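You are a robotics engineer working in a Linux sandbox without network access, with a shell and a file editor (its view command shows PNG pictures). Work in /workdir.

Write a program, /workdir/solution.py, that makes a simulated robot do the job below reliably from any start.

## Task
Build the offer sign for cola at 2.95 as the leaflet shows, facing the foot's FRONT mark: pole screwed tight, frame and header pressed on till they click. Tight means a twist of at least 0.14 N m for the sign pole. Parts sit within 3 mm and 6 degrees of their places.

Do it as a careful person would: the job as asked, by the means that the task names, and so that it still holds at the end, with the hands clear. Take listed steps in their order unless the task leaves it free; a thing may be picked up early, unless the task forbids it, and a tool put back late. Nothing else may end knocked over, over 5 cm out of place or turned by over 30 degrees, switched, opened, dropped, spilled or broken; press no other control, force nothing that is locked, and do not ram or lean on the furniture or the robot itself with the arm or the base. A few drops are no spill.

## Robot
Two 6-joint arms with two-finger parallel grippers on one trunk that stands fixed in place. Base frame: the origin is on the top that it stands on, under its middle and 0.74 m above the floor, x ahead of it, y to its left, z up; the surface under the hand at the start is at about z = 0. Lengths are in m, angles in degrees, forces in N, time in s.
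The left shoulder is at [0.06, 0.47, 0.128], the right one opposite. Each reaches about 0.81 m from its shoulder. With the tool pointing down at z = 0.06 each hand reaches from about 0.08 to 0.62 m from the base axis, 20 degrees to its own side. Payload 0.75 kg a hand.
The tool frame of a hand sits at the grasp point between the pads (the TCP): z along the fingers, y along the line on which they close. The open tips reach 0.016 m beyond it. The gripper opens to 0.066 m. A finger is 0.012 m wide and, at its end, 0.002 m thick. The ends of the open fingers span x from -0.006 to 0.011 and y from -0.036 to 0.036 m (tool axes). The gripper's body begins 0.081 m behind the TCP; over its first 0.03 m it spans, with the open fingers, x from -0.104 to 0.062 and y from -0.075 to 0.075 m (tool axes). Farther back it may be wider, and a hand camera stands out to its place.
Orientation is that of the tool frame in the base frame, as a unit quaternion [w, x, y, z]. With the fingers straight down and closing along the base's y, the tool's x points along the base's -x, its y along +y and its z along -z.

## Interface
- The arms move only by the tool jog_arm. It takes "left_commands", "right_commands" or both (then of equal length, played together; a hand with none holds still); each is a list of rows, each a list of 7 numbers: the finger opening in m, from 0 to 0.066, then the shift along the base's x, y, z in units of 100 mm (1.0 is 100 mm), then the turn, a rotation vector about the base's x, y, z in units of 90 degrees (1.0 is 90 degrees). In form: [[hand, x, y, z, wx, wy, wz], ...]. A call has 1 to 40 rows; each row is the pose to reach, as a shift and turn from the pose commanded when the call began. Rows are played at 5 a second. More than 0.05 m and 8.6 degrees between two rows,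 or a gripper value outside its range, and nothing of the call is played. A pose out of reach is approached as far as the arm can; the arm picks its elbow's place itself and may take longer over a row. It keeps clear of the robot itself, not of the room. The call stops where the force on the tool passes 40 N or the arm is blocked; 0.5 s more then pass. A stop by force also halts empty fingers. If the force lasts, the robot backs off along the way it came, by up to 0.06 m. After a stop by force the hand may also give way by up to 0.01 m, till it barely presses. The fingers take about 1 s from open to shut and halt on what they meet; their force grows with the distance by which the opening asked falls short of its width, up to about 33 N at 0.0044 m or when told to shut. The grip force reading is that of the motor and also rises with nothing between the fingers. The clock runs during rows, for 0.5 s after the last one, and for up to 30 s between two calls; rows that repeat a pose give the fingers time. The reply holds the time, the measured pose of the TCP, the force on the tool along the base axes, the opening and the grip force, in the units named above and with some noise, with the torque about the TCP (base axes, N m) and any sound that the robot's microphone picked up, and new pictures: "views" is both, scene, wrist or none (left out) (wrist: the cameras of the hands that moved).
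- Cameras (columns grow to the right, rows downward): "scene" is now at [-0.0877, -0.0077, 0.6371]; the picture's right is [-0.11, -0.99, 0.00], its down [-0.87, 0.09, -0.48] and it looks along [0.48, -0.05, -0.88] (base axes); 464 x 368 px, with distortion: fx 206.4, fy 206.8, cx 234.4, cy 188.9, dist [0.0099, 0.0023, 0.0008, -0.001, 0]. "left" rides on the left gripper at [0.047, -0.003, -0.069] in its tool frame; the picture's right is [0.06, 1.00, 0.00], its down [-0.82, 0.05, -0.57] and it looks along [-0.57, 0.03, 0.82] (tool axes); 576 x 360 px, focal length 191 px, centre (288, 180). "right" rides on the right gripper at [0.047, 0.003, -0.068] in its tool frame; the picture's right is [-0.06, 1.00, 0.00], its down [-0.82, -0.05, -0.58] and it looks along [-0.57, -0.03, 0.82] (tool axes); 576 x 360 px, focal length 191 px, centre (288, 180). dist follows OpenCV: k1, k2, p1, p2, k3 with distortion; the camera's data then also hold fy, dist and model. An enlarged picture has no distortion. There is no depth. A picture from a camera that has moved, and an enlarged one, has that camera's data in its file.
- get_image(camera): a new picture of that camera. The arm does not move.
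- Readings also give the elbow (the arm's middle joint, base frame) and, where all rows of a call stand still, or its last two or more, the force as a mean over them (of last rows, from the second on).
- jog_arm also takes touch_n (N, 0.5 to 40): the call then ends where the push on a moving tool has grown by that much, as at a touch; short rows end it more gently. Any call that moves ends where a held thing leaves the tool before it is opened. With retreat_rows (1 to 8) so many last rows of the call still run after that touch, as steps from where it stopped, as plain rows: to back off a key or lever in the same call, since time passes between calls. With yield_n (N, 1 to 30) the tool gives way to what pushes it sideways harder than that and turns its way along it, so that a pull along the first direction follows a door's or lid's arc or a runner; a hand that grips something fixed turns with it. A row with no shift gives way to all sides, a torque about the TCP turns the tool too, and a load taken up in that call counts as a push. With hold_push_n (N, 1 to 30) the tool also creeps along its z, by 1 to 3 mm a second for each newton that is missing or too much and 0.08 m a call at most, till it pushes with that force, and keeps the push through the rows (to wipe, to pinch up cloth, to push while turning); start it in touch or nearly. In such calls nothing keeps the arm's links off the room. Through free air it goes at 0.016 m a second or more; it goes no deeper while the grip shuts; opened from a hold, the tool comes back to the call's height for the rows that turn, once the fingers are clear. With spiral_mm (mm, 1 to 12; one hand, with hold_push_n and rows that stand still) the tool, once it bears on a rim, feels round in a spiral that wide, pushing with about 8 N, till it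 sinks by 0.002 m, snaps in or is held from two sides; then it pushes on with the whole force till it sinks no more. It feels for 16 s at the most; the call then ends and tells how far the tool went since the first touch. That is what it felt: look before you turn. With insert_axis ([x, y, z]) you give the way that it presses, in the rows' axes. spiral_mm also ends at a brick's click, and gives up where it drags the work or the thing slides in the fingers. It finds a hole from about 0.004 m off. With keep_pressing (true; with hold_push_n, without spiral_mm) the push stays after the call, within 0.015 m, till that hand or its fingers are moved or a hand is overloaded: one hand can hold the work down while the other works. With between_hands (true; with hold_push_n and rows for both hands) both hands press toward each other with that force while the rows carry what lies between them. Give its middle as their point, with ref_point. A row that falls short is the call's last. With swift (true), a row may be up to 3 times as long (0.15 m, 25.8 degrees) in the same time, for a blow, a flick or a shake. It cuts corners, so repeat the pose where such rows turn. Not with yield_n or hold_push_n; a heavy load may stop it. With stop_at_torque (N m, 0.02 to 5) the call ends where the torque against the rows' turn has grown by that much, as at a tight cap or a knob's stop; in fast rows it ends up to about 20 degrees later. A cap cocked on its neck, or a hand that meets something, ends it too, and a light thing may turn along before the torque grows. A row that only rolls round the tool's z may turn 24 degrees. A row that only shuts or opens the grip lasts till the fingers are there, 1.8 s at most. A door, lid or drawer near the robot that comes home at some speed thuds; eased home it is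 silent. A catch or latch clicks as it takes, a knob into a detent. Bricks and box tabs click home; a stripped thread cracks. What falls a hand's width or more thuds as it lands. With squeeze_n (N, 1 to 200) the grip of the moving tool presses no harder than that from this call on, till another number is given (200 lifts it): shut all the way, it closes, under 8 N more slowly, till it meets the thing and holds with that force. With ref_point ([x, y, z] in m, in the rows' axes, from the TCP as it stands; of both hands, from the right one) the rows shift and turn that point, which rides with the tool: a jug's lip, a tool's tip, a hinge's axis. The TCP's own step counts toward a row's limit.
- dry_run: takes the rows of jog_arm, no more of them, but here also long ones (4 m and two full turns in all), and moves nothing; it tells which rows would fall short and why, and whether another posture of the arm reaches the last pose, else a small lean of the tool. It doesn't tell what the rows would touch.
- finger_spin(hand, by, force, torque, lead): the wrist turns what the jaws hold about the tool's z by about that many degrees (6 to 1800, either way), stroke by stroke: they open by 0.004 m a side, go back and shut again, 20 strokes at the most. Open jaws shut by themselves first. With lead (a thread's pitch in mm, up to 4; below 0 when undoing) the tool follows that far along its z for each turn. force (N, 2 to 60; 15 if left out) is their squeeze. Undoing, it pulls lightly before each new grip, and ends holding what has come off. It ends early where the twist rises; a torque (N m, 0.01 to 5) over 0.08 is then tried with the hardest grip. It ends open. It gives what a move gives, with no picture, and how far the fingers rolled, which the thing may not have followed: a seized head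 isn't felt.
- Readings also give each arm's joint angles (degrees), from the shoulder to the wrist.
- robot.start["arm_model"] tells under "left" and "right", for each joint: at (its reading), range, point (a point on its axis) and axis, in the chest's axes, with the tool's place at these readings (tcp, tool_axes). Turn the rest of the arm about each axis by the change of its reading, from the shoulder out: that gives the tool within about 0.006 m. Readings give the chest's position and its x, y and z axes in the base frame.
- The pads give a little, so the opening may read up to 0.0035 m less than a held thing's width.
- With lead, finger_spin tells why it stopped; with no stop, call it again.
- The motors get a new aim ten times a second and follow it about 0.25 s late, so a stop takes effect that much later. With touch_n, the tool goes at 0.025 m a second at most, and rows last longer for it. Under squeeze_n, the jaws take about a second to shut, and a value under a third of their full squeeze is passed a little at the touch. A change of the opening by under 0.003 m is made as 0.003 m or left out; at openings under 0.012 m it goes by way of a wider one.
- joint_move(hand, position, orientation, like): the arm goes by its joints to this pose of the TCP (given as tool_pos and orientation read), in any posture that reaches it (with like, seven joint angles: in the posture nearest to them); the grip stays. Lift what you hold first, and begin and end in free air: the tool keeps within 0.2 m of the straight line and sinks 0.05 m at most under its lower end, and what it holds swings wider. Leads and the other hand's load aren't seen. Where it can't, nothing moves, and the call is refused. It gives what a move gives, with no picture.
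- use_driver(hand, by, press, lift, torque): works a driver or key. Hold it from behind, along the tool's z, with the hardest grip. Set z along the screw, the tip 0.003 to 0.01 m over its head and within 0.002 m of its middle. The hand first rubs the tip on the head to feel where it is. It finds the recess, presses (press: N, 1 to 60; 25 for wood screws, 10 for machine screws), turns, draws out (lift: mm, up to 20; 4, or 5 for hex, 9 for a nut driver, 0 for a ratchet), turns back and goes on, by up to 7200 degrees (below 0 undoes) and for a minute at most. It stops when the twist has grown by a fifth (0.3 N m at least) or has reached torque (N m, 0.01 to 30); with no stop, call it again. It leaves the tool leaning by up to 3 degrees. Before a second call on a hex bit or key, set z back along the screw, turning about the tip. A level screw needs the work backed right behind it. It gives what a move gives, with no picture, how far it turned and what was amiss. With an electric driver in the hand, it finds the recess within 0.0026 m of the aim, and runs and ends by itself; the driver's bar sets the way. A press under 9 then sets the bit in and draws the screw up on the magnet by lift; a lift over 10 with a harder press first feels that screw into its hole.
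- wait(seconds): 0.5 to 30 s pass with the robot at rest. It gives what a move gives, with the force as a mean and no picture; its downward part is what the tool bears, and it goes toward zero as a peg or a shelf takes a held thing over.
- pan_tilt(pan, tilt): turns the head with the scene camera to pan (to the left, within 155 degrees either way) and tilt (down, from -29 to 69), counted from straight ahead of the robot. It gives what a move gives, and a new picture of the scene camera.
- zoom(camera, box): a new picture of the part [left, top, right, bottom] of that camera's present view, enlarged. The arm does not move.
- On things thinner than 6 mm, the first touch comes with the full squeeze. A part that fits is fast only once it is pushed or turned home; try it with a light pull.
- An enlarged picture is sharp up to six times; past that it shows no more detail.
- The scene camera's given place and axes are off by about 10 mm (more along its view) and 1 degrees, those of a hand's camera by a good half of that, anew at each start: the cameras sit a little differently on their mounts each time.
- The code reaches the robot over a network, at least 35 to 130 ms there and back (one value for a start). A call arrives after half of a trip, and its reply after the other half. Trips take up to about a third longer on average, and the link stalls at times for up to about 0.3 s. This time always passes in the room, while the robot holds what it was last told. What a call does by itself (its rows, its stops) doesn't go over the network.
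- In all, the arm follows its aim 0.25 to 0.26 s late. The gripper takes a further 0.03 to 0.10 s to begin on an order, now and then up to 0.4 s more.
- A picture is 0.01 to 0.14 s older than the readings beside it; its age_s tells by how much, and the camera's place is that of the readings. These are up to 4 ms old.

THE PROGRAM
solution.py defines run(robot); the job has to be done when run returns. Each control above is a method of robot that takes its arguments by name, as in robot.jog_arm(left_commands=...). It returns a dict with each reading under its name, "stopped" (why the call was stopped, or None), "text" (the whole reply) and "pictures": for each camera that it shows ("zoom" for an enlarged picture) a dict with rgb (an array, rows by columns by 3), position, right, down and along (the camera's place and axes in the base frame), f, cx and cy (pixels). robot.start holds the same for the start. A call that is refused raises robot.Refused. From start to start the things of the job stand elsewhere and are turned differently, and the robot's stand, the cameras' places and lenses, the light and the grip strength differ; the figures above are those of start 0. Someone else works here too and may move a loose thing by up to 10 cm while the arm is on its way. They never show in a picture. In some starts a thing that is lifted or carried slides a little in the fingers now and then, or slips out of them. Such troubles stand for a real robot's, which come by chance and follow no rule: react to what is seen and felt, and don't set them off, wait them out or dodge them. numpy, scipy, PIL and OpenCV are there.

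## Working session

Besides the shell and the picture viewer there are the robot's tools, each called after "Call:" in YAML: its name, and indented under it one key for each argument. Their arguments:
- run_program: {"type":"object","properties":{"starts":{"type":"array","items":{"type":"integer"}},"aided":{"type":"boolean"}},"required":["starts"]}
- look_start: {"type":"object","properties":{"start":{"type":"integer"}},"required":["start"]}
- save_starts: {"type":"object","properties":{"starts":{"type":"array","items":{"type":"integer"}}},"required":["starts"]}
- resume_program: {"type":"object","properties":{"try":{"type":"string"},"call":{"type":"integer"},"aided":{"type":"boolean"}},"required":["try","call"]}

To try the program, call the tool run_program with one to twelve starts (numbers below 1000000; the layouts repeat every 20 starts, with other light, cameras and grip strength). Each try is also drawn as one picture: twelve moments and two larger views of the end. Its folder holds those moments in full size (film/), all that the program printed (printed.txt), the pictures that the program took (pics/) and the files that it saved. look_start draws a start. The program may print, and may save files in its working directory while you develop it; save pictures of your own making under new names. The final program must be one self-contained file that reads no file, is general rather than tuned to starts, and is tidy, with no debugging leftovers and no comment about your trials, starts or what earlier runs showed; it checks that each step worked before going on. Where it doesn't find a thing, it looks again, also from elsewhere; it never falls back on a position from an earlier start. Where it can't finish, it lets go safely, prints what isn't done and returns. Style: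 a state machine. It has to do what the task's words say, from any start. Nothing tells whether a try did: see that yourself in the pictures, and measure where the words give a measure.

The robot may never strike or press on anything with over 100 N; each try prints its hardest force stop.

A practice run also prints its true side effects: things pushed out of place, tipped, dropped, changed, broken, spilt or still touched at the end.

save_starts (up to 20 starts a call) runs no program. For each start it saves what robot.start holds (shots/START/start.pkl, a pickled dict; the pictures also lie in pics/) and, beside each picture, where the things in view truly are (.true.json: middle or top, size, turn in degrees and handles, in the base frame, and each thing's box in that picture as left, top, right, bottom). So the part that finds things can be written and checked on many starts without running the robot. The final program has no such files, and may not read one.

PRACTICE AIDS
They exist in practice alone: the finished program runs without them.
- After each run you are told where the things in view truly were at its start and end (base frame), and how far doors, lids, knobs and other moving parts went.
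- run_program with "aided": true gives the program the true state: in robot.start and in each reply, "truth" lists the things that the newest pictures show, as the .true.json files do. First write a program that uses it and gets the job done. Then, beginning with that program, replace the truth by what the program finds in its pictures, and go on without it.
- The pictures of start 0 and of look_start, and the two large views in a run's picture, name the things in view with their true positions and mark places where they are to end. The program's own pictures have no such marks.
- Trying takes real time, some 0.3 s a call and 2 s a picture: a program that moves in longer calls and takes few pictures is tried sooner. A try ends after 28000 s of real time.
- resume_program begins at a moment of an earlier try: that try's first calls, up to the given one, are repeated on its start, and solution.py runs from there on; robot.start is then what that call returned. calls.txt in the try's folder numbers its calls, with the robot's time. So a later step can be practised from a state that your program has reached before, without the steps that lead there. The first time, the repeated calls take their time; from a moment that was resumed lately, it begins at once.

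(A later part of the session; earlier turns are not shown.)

```bash
cd /workdir && cat src/j_job.py; ls src; cat dev/mk.py dev/dbg.py dev/log.sh
```

```text
# ---------------------------------------------------------------- the job

SETBACKS = 12
SEARCH = ((0, 0), (0, 0), (0, 1), (0, -1), (1, 0), (-1, 0))
GRIP_SLACK = spread(2.5, 0.3, 3, 1, 3, 1)
SLIDE = spread(1, 0.1, 1, 0.5, 3, 0.5)
NUDGE = spread(1, 1, 0, 0, 0, 0.7)
ALIGNED = spread(0.6, 0.5, 3, 0.7, 0.7, 0.5)
TIGHT = 0.24


class Missing(Trouble):
    def __init__(self, name):
        super().__init__(f"the {name} is not where it was")
        self.name = name


class Job:
    """The state machine: each state is a method that gives the name of the next one."""

    def __init__(self, robot):
        self.cell = Cell(robot)
        self.world, self.finder = self.cell.world, Survey(self.cell)
        self.todo, self.unknown = list(SEATS), ["leaflet", "foot", "holder", "frame", "header", "tiles", "pole"]
        self.step, self.watcher, self.setbacks = None, "scene", []

    def run(self, state="calibrate"):
        while state != "done":
            try:
                state = getattr(self, state)()
            except (Trouble, self.cell.robot.Refused) as trouble:
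                print(f"Setback in {state}: {trouble}.")
                self.setbacks.append(trouble)
                if state in ("give_up", "finish"):
                    state = {"give_up": "finish", "finish": "done"}[state]
                else:
                    state = "recover" if len(self.setbacks) < SETBACKS else "give_up"
        print("Not done: " + ", ".join(self.todo) + "." if self.todo else "The sign is built.")

    @property
    def part(self):
        return self.todo[0]

    @property
    def seat(self):
        return SEATS[self.part]

    # States

    def calibrate(self):
        for hand in HANDS:
            self.cell.find_fingers(hand)
        return "survey"

    def survey(self):
        while self.unknown:
            if not self.finder.find(self.unknown[0]) and self.unknown[0] not in self.world.things:
                raise Trouble(f"no camera shows the {self.unknown[0]}")
            self.unknown.pop(0)
        return "choose"

    def choose(self):
        if not self.todo:
            return "finish"
        if self.world.things[self.part].parent == self.seat.parent:
            return "screw" if self.part == "pole" else "check"
        self.step = Planner(self.cell, self.part).next_step()
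        if self.step.state != "hand_over":
            self.cell.park(OTHER[self.step.hand])
        return self.step.state

    def pick(self):
        cell, world, name = self.cell, self.world, self.part
        _, hand, grasp, _ = self.step
        planned = world.place(name)
        cell.grip(hand, grasp.opening)
        cell.travel(hand, planned @ grasp.T @ at(z=-90))
        parent = world.things[name].parent
        if parent:
            world.doubt(parent, 5 * NUDGE)
            self.see(hand, parent, name)
        elif not self.finder.confirm(hand, name):
            raise Missing(name)
        if (np.abs(offset(world.place(name), planned)) > spread(30, 30, 30, 15, 15, 15)).any():
            return "choose"
        self.take_hold(hand, grasp)
        cell.line(hand, at(z=50) @ world.place(hand))
        self.in_hand(hand)
        return "choose"

    def hand_over(self):
        cell, world = self.cell, self.world
        _, taker, grasp, T = self.step
        giver = OTHER[taker]
        cell.park(taker)
        cell.travel(giver, T @ inv(world.relative(self.part)))
        self.in_hand(giver)
        cell.grip(taker, grasp.opening)
        cell.travel(taker, world.place(self.part) @ grasp.T @ at(z=-90))
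        self.see(taker, self.part)
        self.take_hold(taker, grasp)
        self.let_go(giver)
        self.in_hand(taker)
        return "choose"

    def mount(self):
        cell, world, name, seat, hand = self.cell, self.world, self.part, self.seat, self.step.hand
        cell.travel(hand, self.over_seat(seat.entry + 40))
        self.post_watcher()
        world.doubt("foot", 5 * NUDGE)
        self.watch()
        self.come_over_seat(seat.entry + 20)
        for aside in SEARCH:
            self.line_up(aside)
            T, cell.clicked = self.over_seat(0, aside), False
            cell.push(hand, at(z=max(seat.entry - 13, 0)) @ T, -8 * Z)
            self.touched()
            if cell.clicked or self.has_entered():
                break
            cell.line(hand, at(z=seat.entry + 15) @ T)
        else:
            raise Trouble(f"the {name} does not enter its place")
        cell.line(hand, T, 0.005)
        for force in range(14, 45, 5) if seat.clicks else [4]:
            if not cell.clicked and cell.readings[hand + "_force"][2] < 35:
                cell.push(hand, T, -force * Z)
        cell.line(hand, T, 0.005)
        if seat.clicks and not cell.clicked:
            raise Trouble(f"the {name} does not click")
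        world.put(name, SHAPES[name], seat.parent, self.step.T, spread(0.5, 0.5, 2, 0.5, 0.5, 1))
        self.touched()
        self.let_go(hand)
        return "choose"

    def screw(self):
        cell, world = self.cell, self.world
        hand, first, last = screwing(cell)
        self.step, self.watcher = self.step._replace(hand=hand, T=at(z=18)), "scene"
        cell.park(OTHER[hand])
        cell.grip(hand, 0.056)
        cell.travel(hand, round_collar(hand, world.place("foot"), first) @ at(z=-90))
        self.see(hand, "foot")
        cell.line(hand, round_collar(hand, world.place("foot"), first) @ at(z=-20))
        turned, snug = 0, False
        while turned < 6 * 360:
            self.see(hand, "foot")
            T = round_collar(hand, world.place("foot"), first)
            cell.arrive(hand, T, T @ at(z=-20), spread(1, 1, 2, 1, 1, 10))
            if cell.grip(hand, 0, squeeze_n=200 if snug else 20) < 0.024:
                raise Missing("pole")
            stopped = cell.roll(hand, 45, 1.5, stop_at_torque=TIGHT) if snug else cell.roll(hand, last - first, 12, stop_at_torque=0.14)
            angle = cell.posture(hand)[5] / DEG - first
            cell.grip(hand, 0.056, squeeze_n=200)
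            world.doubt("foot", 2 * NUDGE)
            if snug and stopped:
                world.put("pole", SHAPES["pole"], "foot", self.step.T, spread(0.1, 0.1, 2, 0.2, 0.2, 1))
                cell.line(hand, T @ at(z=-75))
                return "check"
            cell.roll(hand, -angle, 22)
            turned, snug = turned + max(angle, 45), stopped
        raise Trouble("the pole does not come tight")

    def check(self):
        self.post_watcher()
        self.watch()
        if (np.abs(self.misplacement()) > spread(2.5, 2.5, 2, 4, 4, 4)).any():
            raise Trouble(f"the {self.part} does not sit in its place")
        self.todo.pop(0)
        self.watcher = "scene"
        return "choose"

    def recover(self):
        """Backs off, and notes what has to be looked for again."""
        cell, world, trouble = self.cell, self.world, self.setbacks[-1]
        self.watcher = "scene"
        for hand in sorted(HANDS, key=lambda hand: len(world.carried(hand))):
            for name in world.carried(hand):
                if not cell.holds(hand):
                    del world.things[name]
                    self.unknown.append(name)
            if not world.carried(hand) and cell.opening[hand] == 0:
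                cell.grip(hand, min(cell.width(hand) + 0.02, 0.066), squeeze_n=200)
            cell.withdraw(hand)
        if isinstance(trouble, Missing) and trouble.name in world.things:
            root = world.lineage(trouble.name)[-1]
            again = len(self.setbacks) > 1 and str(self.setbacks[-2]) == str(trouble)
            if root in HANDS:
                world.doubt(trouble.name, 4 * SLIDE)
            else:
                self.unknown.append(trouble.name if again and trouble.name == self.part else root)
        return "survey"

    def give_up(self):
        """Sets down on the table what a hand still holds."""
        cell, world = self.cell, self.world
        for hand in HANDS:
            cell.withdraw(hand)
            for name in world.carried(hand):
                T = free_place(cell, hand)
                cell.travel(hand, at(z=60) @ T)
                cell.line(hand, T, 0.005)
                world.hand_to(name, None, GRIP_SLACK)
                self.let_go(hand)
        return "finish"

    def finish(self):
        for hand in HANDS:
            self.cell.park(hand)
        return "done"

    # Taking and letting go

    def see(self, camera, *names):
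        found = self.cell.sight(camera, names)
        for name in names:
            if name not in found:
                raise Missing(name)

    def feel(self, hand):
        """Checks that the part is still held; it may have slid in the fingers."""
        if not self.cell.holds(hand):
            raise Trouble(f"the {self.part} has left the hand")
        self.world.doubt(self.part, SLIDE)

    def in_hand(self, hand):
        self.feel(hand)
        if not self.cell.sight(hand, [self.part]):
            self.world.doubt(self.part, 4 * SLIDE)
            self.cell.sight(hand, [self.part])

    def take_hold(self, hand, grasp):
        """Brings the fingers round the part, looking at it on the way, and shuts them."""
        cell, world, name = self.cell, self.world, self.part
        tolerance = spread(1.5, 1, 2, 1, 1.5, 1.5)
        cell.line(hand, world.place(name) @ grasp.T @ at(z=-45))
        for _ in range(4):
            self.see(hand, name)
            T = world.place(name) @ grasp.T
            if cell.is_at(hand, T @ at(z=-16), 1.3 * tolerance):
                break
            cell.arrive(hand, T @ at(z=-16), T @ at(z=-45), tolerance)
        cell.line(hand, T, 0.005)
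        cell.grasp[hand] = grasp
        cell.grip(hand, 0)
        if not cell.holds(hand):
            raise Missing(name)
        world.put(name, SHAPES[name], hand, inv(grasp.T), GRIP_SLACK)

    def let_go(self, hand):
        self.cell.grip(hand, self.cell.grasp[hand].width + 0.02)
        self.cell.line(hand, self.world.place(hand) @ at(z=-45))

    # Bringing a part to its seat

    def post_watcher(self):
        """Sets the other hand where its camera sees the seat from the side; else the scene camera stands in."""
        other, target = OTHER[self.step.hand], apply(self.world.place(self.seat.parent) @ self.step.T, self.seat.entry * MM * Z)
        T = lookout(self.cell, other, target) if self.watcher == "scene" else None
        if T is not None:
            self.cell.grip(other, 0.066)
            self.cell.travel(other, T)
            self.watcher = other

    def watch(self):
        """Looks at the part and at what it goes on, from the working hand and from the side."""
        world, seat, hand = self.world, self.seat, self.step.hand
        if world.carried(hand):
            self.feel(hand)
        names = [*reversed(world.lineage(seat.parent)), self.part]
        zone = np.array(list(itertools.product((-seat.reach, seat.reach), (-10, 10), (seat.entry - 10, seat.entry + 20)))) * MM
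        missing = [seat.parent, self.part]
        for camera in dict.fromkeys((hand, self.watcher, "scene")):
            if missing or camera == self.watcher:
                found = self.cell.sight(camera, names, apply(world.place(seat.parent) @ self.step.T, zone))
                missing = [name for name in missing if name not in found]
        if missing:
            raise Missing(missing[0])

    def touched(self):
        self.world.doubt("foot", NUDGE)
        if self.seat.parent == "frame":
            self.world.doubt("frame", spread(0, 0, 0, 0, 0, 0.5))

    def misplacement(self):
        """How far the part is from its place, in the axes of that place."""
        return offset(inv(self.world.place(self.seat.parent) @ self.step.T) @ self.world.place(self.part), np.eye(4))

    def has_entered(self):
        self.watch()
        error = self.misplacement()
        return error[2] < (self.seat.entry - 5) * MM and np.abs(error[:2]).max() < 3 * MM

    def over_seat(self, height, aside=(0, 0)):
        """The tool's pose at which the held part is so many millimetres over its place and aside."""
        return self.world.place(self.seat.parent) @ at(*aside, height) @ self.step.T @ inv(self.world.relative(self.part))

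    def come_over_seat(self, height, aside=(0, 0)):
        self.cell.arrive(self.step.hand, self.over_seat(height, aside), self.over_seat(height + 18, aside),
                         ALIGNED, self.world.relative(self.part))

    def line_up(self, aside):
        """Brings the part just over its place, till the cameras agree that it is there."""
        height = self.seat.entry + 5
        for _ in range(4):
            self.come_over_seat(height, aside)
            self.watch()
            if self.cell.is_at(self.step.hand, self.over_seat(height, aside), 1.3 * ALIGNED, self.world.relative(self.part)):
                break


def run(robot):
    Job(robot).run()
a_geom.py
b_shapes.py
c_vision.py
d_arm.py
e_world.py
f_space.py
g_cell.py
h_survey.py
i_plan.py
j_job.py
"""mk.py [state.pkl] [extra.py] [state:part to stop at]: builds solution.py from src with the harness"""
import sys,glob,pickle,base64,zlib
s=''.join(open(f).read() for f in sorted(glob.glob('/workdir/src/[a-y]_*.py')))
if 'final' not in sys.argv:
    s+=open('/workdir/dev/dbg.py').read()
    for a in sys.argv[1:]:
        if a.endswith('.pkl'):
            raw=open(a,'rb').read(); s+='BLOB=%r\n'%base64.b64encode(zlib.compress(raw)).decode(); print('resume at call',pickle.loads(raw)['calls'])
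        elif a.endswith('.py'): s+=open(a).read()
        else: s+='STOP=%r\n'%(tuple(a.split(':')),)
open('/workdir/solution.py','w').write(s); compile(s,'solution.py','exec')


# ---- development harness
import pickle, time, base64, zlib, io
from PIL import Image
np.set_printoptions(precision=1, suppress=True, linewidth=200)
SHOW = np.array([1e3] * 3 + [1 / DEG] * 3)
LOG = []; TRUTH = {}; OFFSET = [0]; CELL = []
def N(): return len(LOG) + OFFSET[0]
def draw(view, shape, T):
    im = (255 * (view.rgb / 255.) ** 0.7).astype(np.uint8).copy()
    im[view.mask == 0] = im[view.mask == 0] * 0.7
    pts, uv, depth, n, l, kind = view.outline(shape, T, 1.5 * MM)
    for (u, v), k in zip(uv, kind):
        cv2.circle(im, (int(u * 16), int(v * 16)), 10, [(0, 255, 255), (0, 0, 255), (0, 255, 0), (255, 0, 255)][k], -1, cv2.LINE_AA, 4)
    return im
_locate = locate; LAST = []
def locate(views, shape, E, cov):
    fit = _locate(views, shape, E, cov); LAST[:] = [views, shape, E, cov, fit]; return fit
_absorb = Cell.absorb
def absorb(self, camera, name, views, least):
    r = _absorb(self, camera, name, views, least); views, shape, E, cov, fit = LAST; e = offset(fit.T, E); n = N()
    print(f'    #{n} {camera} sees {name}: q {fit.quality:.2f} off', e * SHOW, 'chi %.0f' % (e @ np.linalg.solve(cov, e)), '' if r else 'REJECTED')
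    Image.fromarray(np.hstack([draw(v, shape, fit.T) for v in views])).save(f'fit_{n:03d}_{camera}_{name.replace(" ", "_")}.jpg', quality=85)
    key = {id(s): k for k, s in SHAPES.items()}
    pickle.dump((camera, name, [(v.rgb, v.f, v.centre, v.T, v.mask) for v in views], [(key.get(id(s)), U) for s, U in views[0].blockers], E, cov, fit.T), open(f'fit_{n:03d}_{name}.pkl', 'wb'))
    return r
Cell.absorb = absorb
_evidence = evidence; EV = []
def evidence(view, name, fit):
    EV.append((_evidence(view, name, fit), fit.T)); return EV[-1][0]
_examine = Survey.examine
def examine(self, camera, name, places):
    EV.clear(); r = _examine(self, camera, name, places)
    if EV:
        b, T = max(EV, key=lambda e: e[0])
        o = [e for e, U in EV if np.linalg.norm(U[:3, 3] - T[:3, 3]) > .015 or (U[:3, 2] @ T[:3, 2] < .9 if name == 'pole' else np.abs(offset(U, T)[3:]).max() > .35)]
        print(f'    examined {name} by {camera}: best {b:.2f} next {max(o, default=0):.2f} at', T[:3, 3] * 1e3, 'z', T[:3, 2])
    return r
Survey.examine = examine
_call = Cell.call
def _logged(self, control, **k):
    r = _call(self, control, **k); LOG.append(control)
    for t in r.get('truth', []): TRUTH[t['name']] = t
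    extra = [l for l in r['text'].split('\n') if not l.startswith(('t:', 'left_', 'right_', 'chest', 'head', 'left joints', 'right joints')) and 'times; it has' not in l]
    extra = [l for l in extra if l != 'taken' and l != r['stopped'] and not l.startswith('stops so far')]
    if extra or r['stopped']: print(f'    #{N()} {control} t={r.get("t")} stopped={r["stopped"]} | ' + ' | '.join(extra)[:300])
    return r
Cell.call = _logged
_arrive = Cell.arrive
def arrive(self, hand, T, way, tol, point=np.eye(4)):
    errs = []; go = self.go
    def g(*a):
        go(*a); errs.append(offset(inv(T @ point) @ self.world.place(hand) @ point, np.eye(4)) * SHOW)
    self.go = g
    try: _arrive(self, hand, T, way, tol, point)
    finally: del self.go
    print(f'    #{N()} arrive {hand}:', *[e[:3] for e in errs[:-1]], errs[-1])
Cell.arrive = arrive
_push = Cell.push
def push(self, hand, T, force):
    r = _push(self, hand, T, force)
    print(f'    #{N()} push {force[2]:.0f}: off', offset(self.world.place(hand), T) * SHOW, 'F', self.readings[hand + '_force']); return r
Cell.push = push
_grip = Cell.grip
def grip(self, hand, opening, **k):
    r = _grip(self, hand, opening, **k)
    if opening == 0: print(f'    #{N()} {hand} shut on {r * 1e3:.1f} force', self.readings[hand + '_finger_force'])
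    return r
Cell.grip = grip
_roll = Cell.roll
def roll(self, hand, angle, step, **k):
    q = self.world.joints[hand][5]; r = _roll(self, hand, angle, step, **k)
    if k: print(f'    #{N()} rolled {(self.world.joints[hand][5] - q) / DEG:.0f} torque', self.readings[hand + '_torque'], 'width', self.width(hand))
    return r
Cell.roll = roll
_is_at = Cell.is_at
def is_at(self, hand, T, tol, point=np.eye(4)):
    import sys
    r = _is_at(self, hand, T, tol, point)
    if sys._getframe(1).f_code.co_name in ('line_up', 'take_hold'): print('      there?', r, offset(inv(T @ point) @ self.world.place(hand) @ point, np.eye(4)) * SHOW)
    return r
Cell.is_at = is_at
_watch = Job.watch
def watch(self):
    _watch(self); w = self.world
    if self.part == 'header' or self.part == 'cola': print('      frame on foot', offset(w.relative('frame'), SEATS['frame'].T) * SHOW)
    print(f'    #{N()} MISPLACED', self.misplacement() * SHOW, 'in hand' if w.carried(self.step.hand) else '', offset(w.relative(self.part), w.things[self.part].reference) * SHOW)
Job.watch = watch
def freeze(job):
    c, w = job.cell, job.world
    d = {k: v for k, v in c.__dict__.items() if k not in ('robot', 'world', 'grasp', 'lens', 'readings')}
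    d['readings'] = {k: v for k, v in c.readings.items() if k.startswith(('left', 'right', 't')) and k != 'truth'}
    step = job.step and (job.step.state, job.step.hand, tuple(job.step.grasp), job.step.T)
    return dict(cell=d, lens={k: v | {'rgb': v['rgb'].shape} for k, v in c.lens.items()}, grasp={k: tuple(g) for k, g in c.grasp.items()},
                world={k: v for k, v in w.__dict__.items() if k != 'things'}, things={n: (t.parent, t.reference, t.index) for n, t in w.things.items() if n in SHAPES},
                job={k: v for k, v in job.__dict__.items() if k not in ('cell', 'world', 'finder', 'step', 'setbacks')}, step=step, calls=N())
def thaw(robot, st):
    job = Job.__new__(Job); c = job.cell = Cell.__new__(Cell); w = job.world = c.world = World(); c.robot = robot
    c.__dict__.update(st['cell']); w.__dict__.update(st['world']); job.__dict__.update(st['job']); job.setbacks = []; job.finder = Survey(c)
    c.lens = {k: v | {'rgb': np.zeros(v['rgb'])} for k, v in st['lens'].items()}; c.grasp = {k: Grasp(*g) for k, g in st['grasp'].items()}
    w.things = {n: Thing(SHAPES[n], *t) for n, t in st['things'].items()}
    s = st['step']; job.step = s and Step(s[0], s[1], Grasp(*s[2]), s[3]); OFFSET[0] = st['calls']
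    return job
def _wrap(name):
    f = getattr(Job, name)
    def g(self):
        tag = self.todo[0] if self.todo else ''
        if name != 'choose':
            s = self.step; more = ''
            if name in ('pick', 'hand_over', 'mount'): more = f'{s.hand} pad {apply(s.grasp.T, [.002, 0, .008]) * 1e3} z {s.grasp.T[:3, 2]} x {s.grasp.T[:3, 0]} open {s.grasp.opening * 1e3:.0f}'
            print(f'== {name} {tag} #{N()} t={self.cell.readings["t"]} cpu={time.process_time():.0f}', more)
        pickle.dump(freeze(self) | dict(state=name), open(f'state_{N():03d}_{name}_{tag}.pkl', 'wb'))
        if (name, tag) == STOP: return 'done'
        return f(self)
    setattr(Job, name, g)
for _n in ('survey', 'choose', 'pick', 'hand_over', 'mount', 'screw', 'check', 'recover', 'give_up', 'finish'): _wrap(_n)
STOP = None; BLOB = None
def run(robot):
    if BLOB:
        st = pickle.loads(zlib.decompress(base64.b64decode(BLOB))); thaw(robot, st).run(st['state'])
    else: Job(robot).run()
#!/bin/bash
# log.sh RUN [from] [to]
cat /workdir/runs/$1*/printed.txt | sed 's/  */ /g; s/\. / /g; s/\.\]/]/g; s/-0 /0 /g; s/\[ /[/g' | cut -c1-${4:-190} | sed -n "${2:-1},${3:-100000}p"
```

```bash
cd /workdir && dev/log.sh 023_start0 | grep -n "==" ; dev/log.sh 023_start0 | grep -n "examined"; ls runs/023_start0 | grep header | head -80
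```

```text
3:== survey pole #2 t=0.0 cpu=1 
14:== pick pole #20 t=3.5 cpu=23 left pad [0 0 44] z [0.9 0 -0.5] x [-0.5 0 -0.9] open 42
30:== mount pole #40 t=68.4 cpu=29 left pad [0.7 0 46.6] z [0.9 0 -0.5] x [-0.5 0 -0.9] open 42
51:== screw pole #67 t=112.8 cpu=33 
75:== check pole #118 t=221.5 cpu=34 
81:== pick frame #125 t=236.8 cpu=36 left pad [65 14.2 9 ] z [0 -1 0] x [-1 0 0] open 38
91:== hand_over frame #138 t=258.9 cpu=38 right pad [0 0 14] z [0.2 0 -1 ] x [-1 0 -0.2] open 44
94:== recover frame #139 t=262.1 cpu=38 
95:== survey frame #142 t=267.9 cpu=38 
98:== pick frame #144 t=267.9 cpu=41 left pad [65 14.2 9 ] z [0 -1 0] x [-1 0 0] open 38
108:== hand_over frame #156 t=288.9 cpu=43 right pad [0 0 14] z [0.2 0 -1 ] x [-1 0 -0.2] open 44
112:== recover frame #161 t=299.4 cpu=44 
113:== survey frame #165 t=310.7 cpu=44 
114:== hand_over frame #165 t=310.7 cpu=44 right pad [0 0 14] z [0.2 0 -1 ] x [-1 0 -0.2] open 44
127:== mount frame #185 t=347.1 cpu=46 right pad [2.8 0 12 ] z [0.2 0 -1 ] x [-1 0 -0.2] open 44
172:== check frame #232 t=406.5 cpu=54 
178:== pick cola #237 t=412.4 cpu=55 right pad [0 0 60] z [0.3 0 -1 ] x [1 0 0.3] open 24
180:== recover cola #238 t=413.6 cpu=56 
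181:== survey cola #240 t=418.9 cpu=56 
182:== pick cola #240 t=418.9 cpu=56 right pad [0 0 60] z [0.3 0 -1 ] x [1 0 0.3] open 24
192:== mount cola #253 t=436.8 cpu=57 right pad [1.5 0.1 59.7] z [0.3 0 -1 ] x [1 0 0.3] open 24
222:== check cola #279 t=478.5 cpu=63 
231:== pick two #284 t=485.2 cpu=65 right pad [0 0 60] z [0.3 0 -1 ] x [1 0 0.3] open 24
241:== mount two #296 t=503.7 cpu=66 right pad [3.5 0 61.9] z [0.3 0 -1 ] x [1 0 0.3] open 24
277:== check two #329 t=553.4 cpu=72 
285:== pick nine #334 t=560.2 cpu=74 right pad [0 0 60] z [0 0 -1] x [1 0 0] open 24
295:== mount nine #347 t=580.5 cpu=75 right pad [2.3 0 61 ] z [0 0 -1] x [1 0 -0] open 24
340:== check nine #386 t=637.4 cpu=84 
348:== pick five #391 t=643.9 cpu=86 right pad [0 0 60] z [0.3 0 -1 ] x [1 0 0.3] open 24
358:== mount five #403 t=662.0 cpu=87 right pad [1.6 0 61.6] z [0.3 0 -1 ] x [1 0 0.3] open 24
403:== check five #446 t=728.3 cpu=94 
411:== pick header #451 t=734.4 cpu=96 left pad [-65 -3.5 19 ] z [0.3 1 0 ] x [1 -0.3 0 ] open 58
421:== hand_over header #463 t=753.6 cpu=98 right pad [0 0 27] z [0 0 -1] x [-1 0 0] open 36
431:== mount header #479 t=784.8 cpu=99 right pad [-1.1 0.5 22.8] z [0 0 -1] x [-1 0 0] open 36
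493:== check header #523 t=848.8 cpu=115 
503:== recover header #527 t=848.8 cpu=117 
504:== survey header #531 t=861.3 cpu=117 
505:== check header #531 t=861.3 cpu=117 
515:== recover header #536 t=866.6 cpu=118 
516:== survey header #538 t=874.2 cpu=118 
517:== check header #538 t=874.2 cpu=118 
527:== recover header #543 t=879.6 cpu=120 
528:== survey header #545 t=887.1 cpu=120 
529:== check header #545 t=887.1 cpu=120 
539:== recover header #550 t=892.5 cpu=121 
540:== survey header #552 t=899.9 cpu=121 
541:== check header #552 t=899.9 cpu=121 
551:== recover header #557 t=905.3 cpu=122 
552:== survey header #559 t=912.8 cpu=122 
553:== check header #559 t=912.8 cpu=122 
563:== recover header #564 t=918.2 cpu=123 
564:== survey header #566 t=925.6 cpu=123 
565:== check header #566 t=925.6 cpu=123 
575:== recover header #571 t=931.0 cpu=125 
576:== survey header #573 t=938.4 cpu=125 
577:== check header #573 t=938.4 cpu=125 
587:== recover header #578 t=943.8 cpu=126 
588:== survey header #580 t=951.2 cpu=126 
589:== check header #580 t=951.2 cpu=126 
599:== give_up header #585 t=956.6 cpu=127 
600:== finish header #587 t=964.1 cpu=127 
5: examined foot by scene: best 1.12 next 0.66 at [277.5 -67.1 -5.2] z [0 0 1]
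7: examined holder by scene: best 1.10 next 0.73 at [253.2 -305.6 -1.7] z [0 0 1]
9: examined frame by scene: best 0.89 next 0.59 at [382.5 162.6 13.8] z [-1 0.3 -0.1]
11: examined header by scene: best 1.11 next 0.93 at [420.7 102.5 7.5] z [1 0 -0]
13: examined pole by scene: best 0.67 next 0.29 at [245.7 103.3 15.9] z [-0.8 0.6 -0.1]
16: examined pole by left: best 0.67 next 0.34 at [225.5 103.1 9.9] z [-0.8 0.6 -0.1]
83: examined frame by left: best 0.92 next 0.73 at [368.2 160.6 15.3] z [-1 0.3 -0.1]
97: examined frame by scene: best 0.95 next 0.65 at [325.3 159.9 14.6] z [-1 -0.2 -0.1]
100: examined frame by left: best 0.93 next 0.72 at [318.3 157.9 13.5] z [-1 -0.2 -0.1]
413: examined header by left: best 1.05 next 0.99 at [406.2 102.9 10.9] z [1 0 0]
fit_014_header.pkl
fit_014_scene_header.jpg
fit_454_header.pkl
fit_454_left_header.jpg
fit_456_header.pkl
fit_456_left_header.jpg
fit_459_header.pkl
fit_459_left_header.jpg
fit_463_header.pkl
fit_463_left_header.jpg
fit_465_header.pkl
fit_465_left_header.jpg
fit_468_header.pkl
fit_468_right_header.jpg
fit_470_header.pkl
fit_470_right_header.jpg
fit_473_header.pkl
fit_473_right_header.jpg
fit_478_header.pkl
fit_478_right_header.jpg
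fit_484_header.pkl
fit_484_right_header.jpg
fit_486_header.pkl
fit_486_left_header.jpg
fit_493_header.pkl
fit_493_right_header.jpg
fit_495_header.pkl
fit_495_left_header.jpg
fit_499_header.pkl
fit_499_right_header.jpg
fit_501_header.pkl
fit_501_left_header.jpg
fit_505_header.pkl
fit_505_right_header.jpg
fit_507_header.pkl
fit_507_left_header.jpg
fit_510_header.pkl
fit_510_right_header.jpg
fit_512_header.pkl
fit_512_left_header.jpg
fit_515_header.pkl
fit_515_right_header.jpg
fit_517_header.pkl
fit_517_left_header.jpg
fit_525_header.pkl
fit_525_right_header.jpg
fit_527_header.pkl
fit_527_left_header.jpg
fit_534_header.pkl
fit_534_right_header.jpg
fit_536_header.pkl
fit_536_left_header.jpg
fit_541_header.pkl
fit_541_right_header.jpg
fit_543_header.pkl
fit_543_left_header.jpg
fit_548_header.pkl
fit_548_right_header.jpg
fit_550_header.pkl
fit_550_left_header.jpg
fit_555_header.pkl
fit_555_right_header.jpg
fit_557_header.pkl
fit_557_left_header.jpg
fit_562_header.pkl
fit_562_right_header.jpg
fit_564_header.pkl
fit_564_left_header.jpg
fit_569_header.pkl
fit_569_right_header.jpg
fit_571_header.pkl
fit_571_left_header.jpg
fit_576_header.pkl
fit_576_right_header.jpg
fit_578_header.pkl
fit_578_left_header.jpg
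fit_583_header.pkl
fit_583_right_header.jpg
fit_585_header.pkl
fit_585_left_header.jpg
```

View /workdir/runs/023_start13/film.png

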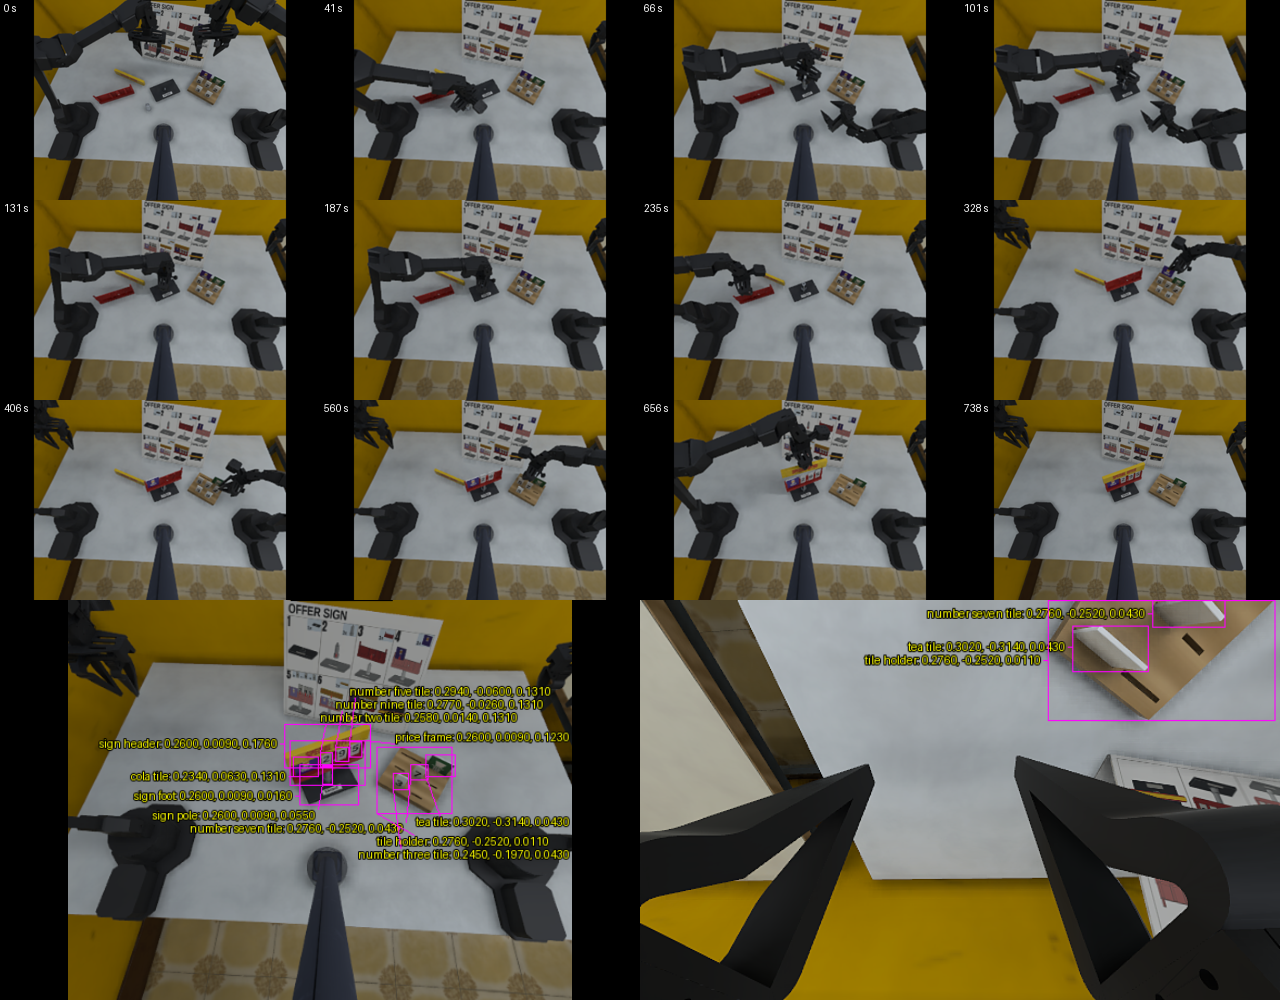

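```bash
cd /workdir && dev/log.sh 023_start0 81 126; dev/log.sh 023_start0 178 192;  dev/log.sh 023_start0 411 503; cat dev/mont.py
```

```text
== pick frame #125 t=236.8 cpu=36 left pad [65 14.2 9 ] z [0 -1 0] x [-1 0 0] open 38
 #128 left sees frame: q 0.92 off [0 0 0.9 -0.1 0.1 0 ] chi 0 
 examined frame by left: best 0.92 next 0.73 at [368.2 160.6 15.3] z [-1 0.3 -0.1]
 #130 left sees frame: q 0.93 off [0 0.6 -0.8 0.1 0.4 0 ] chi 1 
 there? False [-2.9 3.1 -33.4 -1 -0.5 -0.3]
 #133 arrive left: [-2.6 2.4 -4.5] [-1 1 -2.2] [0 0 0.1 0 -0.1 0.1]
 #134 left sees frame: q 0.97 off [0 0.5 0 0 0 0 ] chi 0 
 there? True [-0.8 0.8 0.4 0 -0.2 0 ]
 #136 left shut on 17.3 force 32.6
 #138 left sees frame: q 0.92 off [0.1 3.3 0.3 0.8 0 0.7] chi 1 
== hand_over frame #138 t=258.9 cpu=38 right pad [0 0 14] z [0.2 0 -1 ] x [-1 0 -0.2] open 44
 #139 jog_arm t=262.1 stopped=stopped in row 9 (left hand): the held thing left the tool; the commanded pose is now the measured one | 
Setback in hand_over: the left arm was stopped.
== recover frame #139 t=262.1 cpu=38 
== survey frame #142 t=267.9 cpu=38 
 #144 scene sees frame: q 0.95 off [0 0 0.1 0 0.1 0 ] chi 0 
 examined frame by scene: best 0.95 next 0.65 at [325.3 159.9 14.6] z [-1 -0.2 -0.1]
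== pick frame #144 t=267.9 cpu=41 left pad [65 14.2 9 ] z [0 -1 0] x [-1 0 0] open 38
 #147 left sees frame: q 0.93 off [0 0.1 -0.9 -0.1 -0.1 0 ] chi 0 
 examined frame by left: best 0.93 next 0.72 at [318.3 157.9 13.5] z [-1 -0.2 -0.1]
 #149 left sees frame: q 0.94 off [-0.3 0 0.2 -0.2 0.1 0 ] chi 1 
 there? False [-3.3 2.7 -29.8 -0.4 -0.6 -0.3]
 #151 arrive left: [-3.4 0.9 -3.7] [-0.7 -0.4 -0.1 -0.3 -0.2 0.1]
 #152 left sees frame: q 0.97 off [-0.3 0.2 0.4 -0.1 0 -0.1] chi 0 
 there? True [-1.6 0.3 0.5 -0.2 -0.2 0.1]
 #154 left shut on 17.3 force 33.4
 #156 left sees frame: q 0.90 off [-1.2 1.7 -0.3 0.2 0.3 0.7] chi 1 
== hand_over frame #156 t=288.9 cpu=43 right pad [0 0 14] z [0.2 0 -1 ] x [-1 0 -0.2] open 44
 #158 left sees frame: q 0.74 off [2 -0.7 -2.8 1.3 -1.9 1.3] chi 1 
 #161 right sees frame: q 0.48 off [0.1 1.1 -5.8 1.4 -0.9 1.1] chi 2 REJECTED
Setback in hand_over: the frame is not where it was.
== recover frame #161 t=299.4 cpu=44 
== survey frame #165 t=310.7 cpu=44 
== hand_over frame #165 t=310.7 cpu=44 right pad [0 0 14] z [0.2 0 -1 ] x [-1 0 -0.2] open 44
 #167 left sees frame: q 0.74 off [2.9 -0.5 -2.6 1.1 -2.1 1.4] chi 0 
 #170 right sees frame: q 0.58 off [1.9 5.4 -3.6 0.2 0.6 -0.6] chi 2 
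 #172 right sees frame: q 0.58 off [-0.5 -0.8 1.4 -0.1 -0.1 0 ] chi 2 
 there? False [0.4 -12.7 -25.3 3.3 0.1 3.2]
 #176 arrive right: [-0.5 -12.5 -0.4] [0.1 -0.3 2.3] [1.3 0.8 2.2] [-1 1.1 -0.6 0.2 -0.1 0.1]
 #177 right sees frame: q 0.57 off [1.1 -0.3 0.2 0.1 -0.3 0 ] chi 1 
 there? False [0.3 2.4 0.1 -0.1 0 0.3]
 #178 arrive right: [-0.5 -0.9 -0.3 0.3 0 -0.3]
 #179 right sees frame: q 0.55 off [0.1 -0.1 0 0.1 0 0 ] chi 0 
 there? True [0.2 -0.9 -1 0.2 0.1 -0.3]
 #181 right shut on 23.7 force 33.1
 #184 right sees frame: q 0.57 off [-0.9 -3.3 -0.1 0.6 -0.4 0.6] chi 2 
== pick cola #237 t=412.4 cpu=55 right pad [0 0 60] z [0.3 0 -1 ] x [1 0 0.3] open 24
Setback in pick: the right arm has no free way.
== recover cola #238 t=413.6 cpu=56 
== survey cola #240 t=418.9 cpu=56 
== pick cola #240 t=418.9 cpu=56 right pad [0 0 60] z [0.3 0 -1 ] x [1 0 0.3] open 24
 #243 right sees holder: q 0.85 off [-3.8 0 0.2 0 0 1.1] chi 0 
 #243 right sees cola: q 1.00 off [-0.1 -0.2 0.5 0 -0.4 -0.1] chi 0 
 #245 right sees cola: q 0.91 off [0.1 0 -0.3 0 -0.1 0 ] chi 0 
 there? False [-1.2 3.1 -25.1 -0.8 0.3 -0.9]
 #248 arrive right: [-0.2 4.1 -0.3] [0 1.2 -0.8] [0.2 0.5 0.2 0 -0.2 0.3]
 #249 right sees cola: q 0.83 off [0 -0.4 0.2 0 0 0 ] chi 0 
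 there? True [0.5 0.9 0.5 0 -0.3 0.2]
 #251 right shut on 2.9 force 33.2
 #253 right sees cola: q 0.81 off [1.2 3.4 0.3 2 -0.4 0 ] chi 1 
== mount cola #253 t=436.8 cpu=57 right pad [1.5 0.1 59.7] z [0.3 0 -1 ] x [1 0 0.3] open 24
== pick header #451 t=734.4 cpu=96 left pad [-65 -3.5 19 ] z [0.3 1 0 ] x [1 -0.3 0 ] open 58
 #454 left sees header: q 0.99 off [0 0.1 2.9 -0.4 -0.1 0 ] chi 1 
 examined header by left: best 1.05 next 0.99 at [406.2 102.9 10.9] z [1 0 0]
 #456 left sees header: q 0.98 off [0.3 0.4 0.1 0 0.1 0 ] chi 0 
 there? False [-1.9 -0.7 -29.1 -0.7 -2.5 -0.4]
 #458 arrive left: [-2.8 -0.8 -0.3] [-0.4 -0.2 0 -0.1 -1 -0.1]
 #459 left sees header: q 0.97 off [0.1 0.1 0 0 0.1 0 ] chi 0 
 there? True [0.4 0 0.3 -0.2 -1.1 -0.1]
 #461 left shut on 37.1 force 32.9
 #463 left sees header: q 0.95 off [0.5 0 2.4 -1.9 0 0.5] chi 1 
== hand_over header #463 t=753.6 cpu=98 right pad [0 0 27] z [0 0 -1] x [-1 0 0] open 36
 #465 left sees header: q 0.70 off [-0.1 -0.2 0.1 0 0 0.1] chi 0 
 #468 right sees header: q 0.95 off [-4.3 5.8 -2.2 2.3 0 1.1] chi 5 
 #470 right sees header: q 0.94 off [-1.1 0.5 -0.3 0 -0.1 0.1] chi 1 
 there? False [1.9 1.8 -33.7 0.5 1.8 -0.9]
 #472 arrive right: [0.1 0.2 -6.2] [0.3 -0.3 1.3 0.4 -0.1 0 ]
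 #473 right sees header: q 0.88 off [-0.3 0 0.1 0 -0.1 0 ] chi 0 
 there? True [0.7 1.2 1.6 0.4 -0.4 0.1]
 #475 right shut on 15.4 force 32.9
 #478 right sees header: q 0.84 off [-2.6 -1.1 3.5 -0.5 0.3 0.4] chi 6 
== mount header #479 t=784.8 cpu=99 right pad [-1.1 0.5 22.8] z [0 0 -1] x [-1 0 0] open 36
 #484 right sees foot: q 0.98 off [2 -3.4 -0.1 -0.2 -0.1 -0.6] chi 0 
 #484 right sees frame: q 0.00 off [0 0 0 0 0 0] chi 0 REJECTED
 #484 right sees header: q 0.87 off [0 1.5 -0.2 -0.7 0.2 -0.4] chi 1 
 #486 left sees foot: q 0.00 off [0 0 0 0 0 0] chi 0 REJECTED
 #486 left sees frame: q 0.85 off [0.4 2.2 -0.4 0.2 -0.5 0 ] chi 1 
 #486 left sees header: q 0.81 off [1.3 -0.6 3.2 0.2 -0.7 0.2] chi 2 
 frame on foot [0.1 -0.3 0.7 -0.1 0 0.1]
 #486 MISPLACED [2.5 -0.6 49.9 0.2 2.2 0.8] in hand [-2.6 -0.7 -4.1 0.2 0.1 0 ]
 #490 arrive right: [2.6 0.1 -2.7] [0.4 -0.6 -0.5] [1 0.2 2.2] [-0.1 -0.6 2.3 -0.1 -0.4 -0.1]
 #491 arrive right: [-0.2 -0.2 0.3 0.1 -0.2 -0.1]
 #493 right sees foot: q 0.99 off [0.3 0.1 0 0 -0.1 0.1] chi 0 
 #493 right sees frame: q 0.00 off [0 0 0 0 0 0] chi 0 REJECTED
 #493 right sees header: q 0.87 off [0 0.9 0.1 -0.2 0 -0.1] chi 1 
 #495 left sees foot: q 0.00 off [0 0 0 0 0 0] chi 0 REJECTED
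 #495 left sees frame: q 0.78 off [0.2 -0.2 0 0 -0.2 -0.1] chi 1 
 #495 left sees header: q 0.59 off [-1.6 -6.1 -1 0.1 -0.3 0.1] chi 12 
 frame on foot [0.1 -0.3 0.7 -0.1 0 0.1]
 #495 MISPLACED [-6.6 1 14.4 -0.1 -0.3 -0.1] in hand [-0.7 -0.6 -4.3 0.3 -0.2 0 ]
 there? False [-6.6 1 -0.6 -0.1 -0.3 -0.1]
 #497 arrive right: [-0.9 -0.7 4.7] [-0.3 0.3 1.6 0.2 -0.1 -0.3]
 #499 right sees foot: q 0.99 off [0 0 0 0 0 -0] chi 0 
 #499 right sees frame: q 0.00 off [0 0 0 0 0 0] chi 0 REJECTED
 #499 right sees header: q 0.86 off [0 1 0 -0.3 0.1 -0.1] chi 1 
 #501 left sees foot: q 0.00 off [0 0 0 0 0 0] chi 0 REJECTED
 #501 left sees frame: q 0.78 off [0.1 -0.1 0.1 0 -0.1 0 ] chi 1 
 #501 left sees header: q 0.62 off [-0.2 -0.3 0.1 0.2 -0.1 0.1] chi 1 
 frame on foot [0.1 -0.3 0.7 -0.1 0 0.1]
 #501 MISPLACED [-1.2 0.7 16.5 0.1 -0.1 -0.2] in hand [-1.3 -0.5 -4.3 0.3 -0.1 0.1]
 there? False [-1.2 0.7 1.5 0.1 -0.1 -0.2]
 #503 arrive right: [-0.3 0.3 -3.9] [0.2 0.3 0.5 0 0 0.2]
 #505 right sees foot: q 0.99 off [-0.3 0.1 0 0 0 0 ] chi 0 
 #505 right sees frame: q 0.00 off [0 0 0 0 0 0] chi 0 REJECTED
 #505 right sees header: q 0.87 off [0 0.9 0 -0.2 0.1 0 ] chi 1 
 #507 left sees foot: q 0.00 off [0 0 0 0 0 0] chi 0 REJECTED
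 #507 left sees frame: q 0.79 off [0.1 0.2 -0.1 -0.1 -0.1 0 ] chi 2 
 #507 left sees header: q 0.62 off [-0.1 -0.1 -0.2 0.2 -0.1 0 ] chi 0 
 frame on foot [0.1 -0.3 0.7 -0.1 0 0 ]
 #507 MISPLACED [-0.4 0.9 15.4 0.1 0.1 0.2] in hand [-1.9 -0.5 -4.2 0.2 0 0.1]
 there? False [-0.4 0.9 0.4 0.1 0.1 0.2]
 #508 arrive right: [0.4 -0.3 -1 -0.1 0 -0.2]
 #510 right sees foot: q 0.99 off [0.1 0 0 0 0 0 ] chi 0 
 #510 right sees frame: q 0.00 off [0 0 0 0 0 0] chi 0 REJECTED
 #510 right sees header: q 0.88 off [0 0.7 0 -0.2 0.1 0 ] chi 0 
 #512 left sees foot: q 0.00 off [0 0 0 0 0 0] chi 0 REJECTED
 #512 left sees frame: q 0.79 off [0 0.1 -0.1 0 -0.1 0 ] chi 1 
 #512 left sees header: q 0.63 off [-0.1 -0.3 0.1 0.2 0 0.1] chi 0 
 frame on foot [0.1 -0.3 0.7 -0.1 0 0 ]
 #512 MISPLACED [-0.6 0.3 13.8 0 0 -0.1] in hand [-2.3 -0.4 -4.2 0.1 0.1 0.1]
 there? True [-0.6 0.3 -1.2 0 0 -0.1]
 #513 push -8: off [1.2 -0.6 3.4 0.5 -0.4 0.1] F [1.1, 3.1, 13.6]
 #515 right sees foot: q 0.99 off [0.1 0 0 0 0 0 ] chi 0 
 #515 right sees frame: q 0.92 off [-0.6 0.1 0 0 -0.2 -0.3] chi 3 
 #515 right sees header: q 0.88 off [-0.1 0.6 0.1 -0.5 0 -0.1] chi 1 
 #517 left sees foot: q 0.00 off [0 0 0 0 0 0] chi 0 REJECTED
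 #517 left sees frame: q 0.78 off [0.6 -0.1 -0.1 0.1 -0.1 0.2] chi 2 
 #517 left sees header: q 0.69 off [-0.7 -0.1 -0.3 0.2 0.7 0 ] chi 1 
 frame on foot [0.2 -0.3 0.7 -0.1 0 -0.2]
 #517 MISPLACED [-0.9 -0.8 3.3 1.2 -0.2 0.2] in hand [-2.4 0.6 -4.3 -1.1 0.4 0.2]
 #519 push -14: off [1 -0.7 3 0.5 -0.4 0.2] F [3.0, 4.4, 20.2]
 #520 jog_arm t=844.2 stopped=None | heard: snap
 #520 push -19: off [1.3 -0.2 1.9 0.7 -0.6 0.2] F [5.4, 9.5, 26.3]
== check header #523 t=848.8 cpu=115 
 #525 right sees foot: q 0.93 off [-0.2 -3.9 2.7 -0.1 -0.1 0 ] chi 8 
 #525 right sees frame: q 0.95 off [0.1 0 0 0 0.1 0.5] chi 1 
 #525 right sees header: q 0.89 off [0.9 0.3 0.6 0.2 0.5 -0.1] chi 3 
 #527 left sees foot: q 0.00 off [0 0 0 0 0 0] chi 0 REJECTED
 #527 left sees frame: q 0.80 off [-0.4 0.8 0 0 0 -0.3] chi 2 
 #527 left sees header: q 0.65 off [-0.1 -0.2 1.9 -0.1 0.2 0 ] chi 10 
 frame on foot [0.2 -0.3 0.6 -0.1 0.1 0.1]
 #527 MISPLACED [0 -0.5 2.3 0.5 0 0.1] [0 -0.5 2.3 0.5 0 0.1]
Setback in check: the header does not sit in its place.
== recover header #527 t=848.8 cpu=117 
import sys,glob
from PIL import Image, ImageDraw
def mont(files,out,cols=3,scale=1.0,gamma=1.0):
    ims=[Image.open(f).convert('RGB') for f in files]
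    w=int(max(i.width for i in ims)*scale);h=int(max(i.height for i in ims)*scale)
    W=Image.new('RGB',(w*cols,h*((len(ims)+cols-1)//cols)))
    for k,(i,f) in enumerate(zip(ims,files)):
        i=i.resize((int(i.width*scale),int(i.height*scale)),Image.LANCZOS)
        if gamma!=1: i=i.point(lambda v:255*(v/255)**gamma)
        ImageDraw.Draw(i).text((3,3),f.split('/')[-1],fill=(0,255,0))
        W.paste(i,((k%cols)*w,(k//cols)*h))
    W.save(out)
if __name__=='__main__':
    a=sys.argv
    mont(a[4:],'/workdir/pics/m.png',int(a[1]),float(a[2]),float(a[3]))
```

```bash
cd /workdir/runs/023_start0 && python3 ../../dev/mont.py 2 1 1 fit_014_scene_header.jpg fit_454_left_header.jpg fit_456_left_header.jpg fit_468_right_header.jpg fit_470_right_header.jpg fit_478_right_header.jpg; python3 -c "
from PIL import Image; print(Image.open('/workdir/pics/m.png').size)"
```

```text
(1152, 1122)
```

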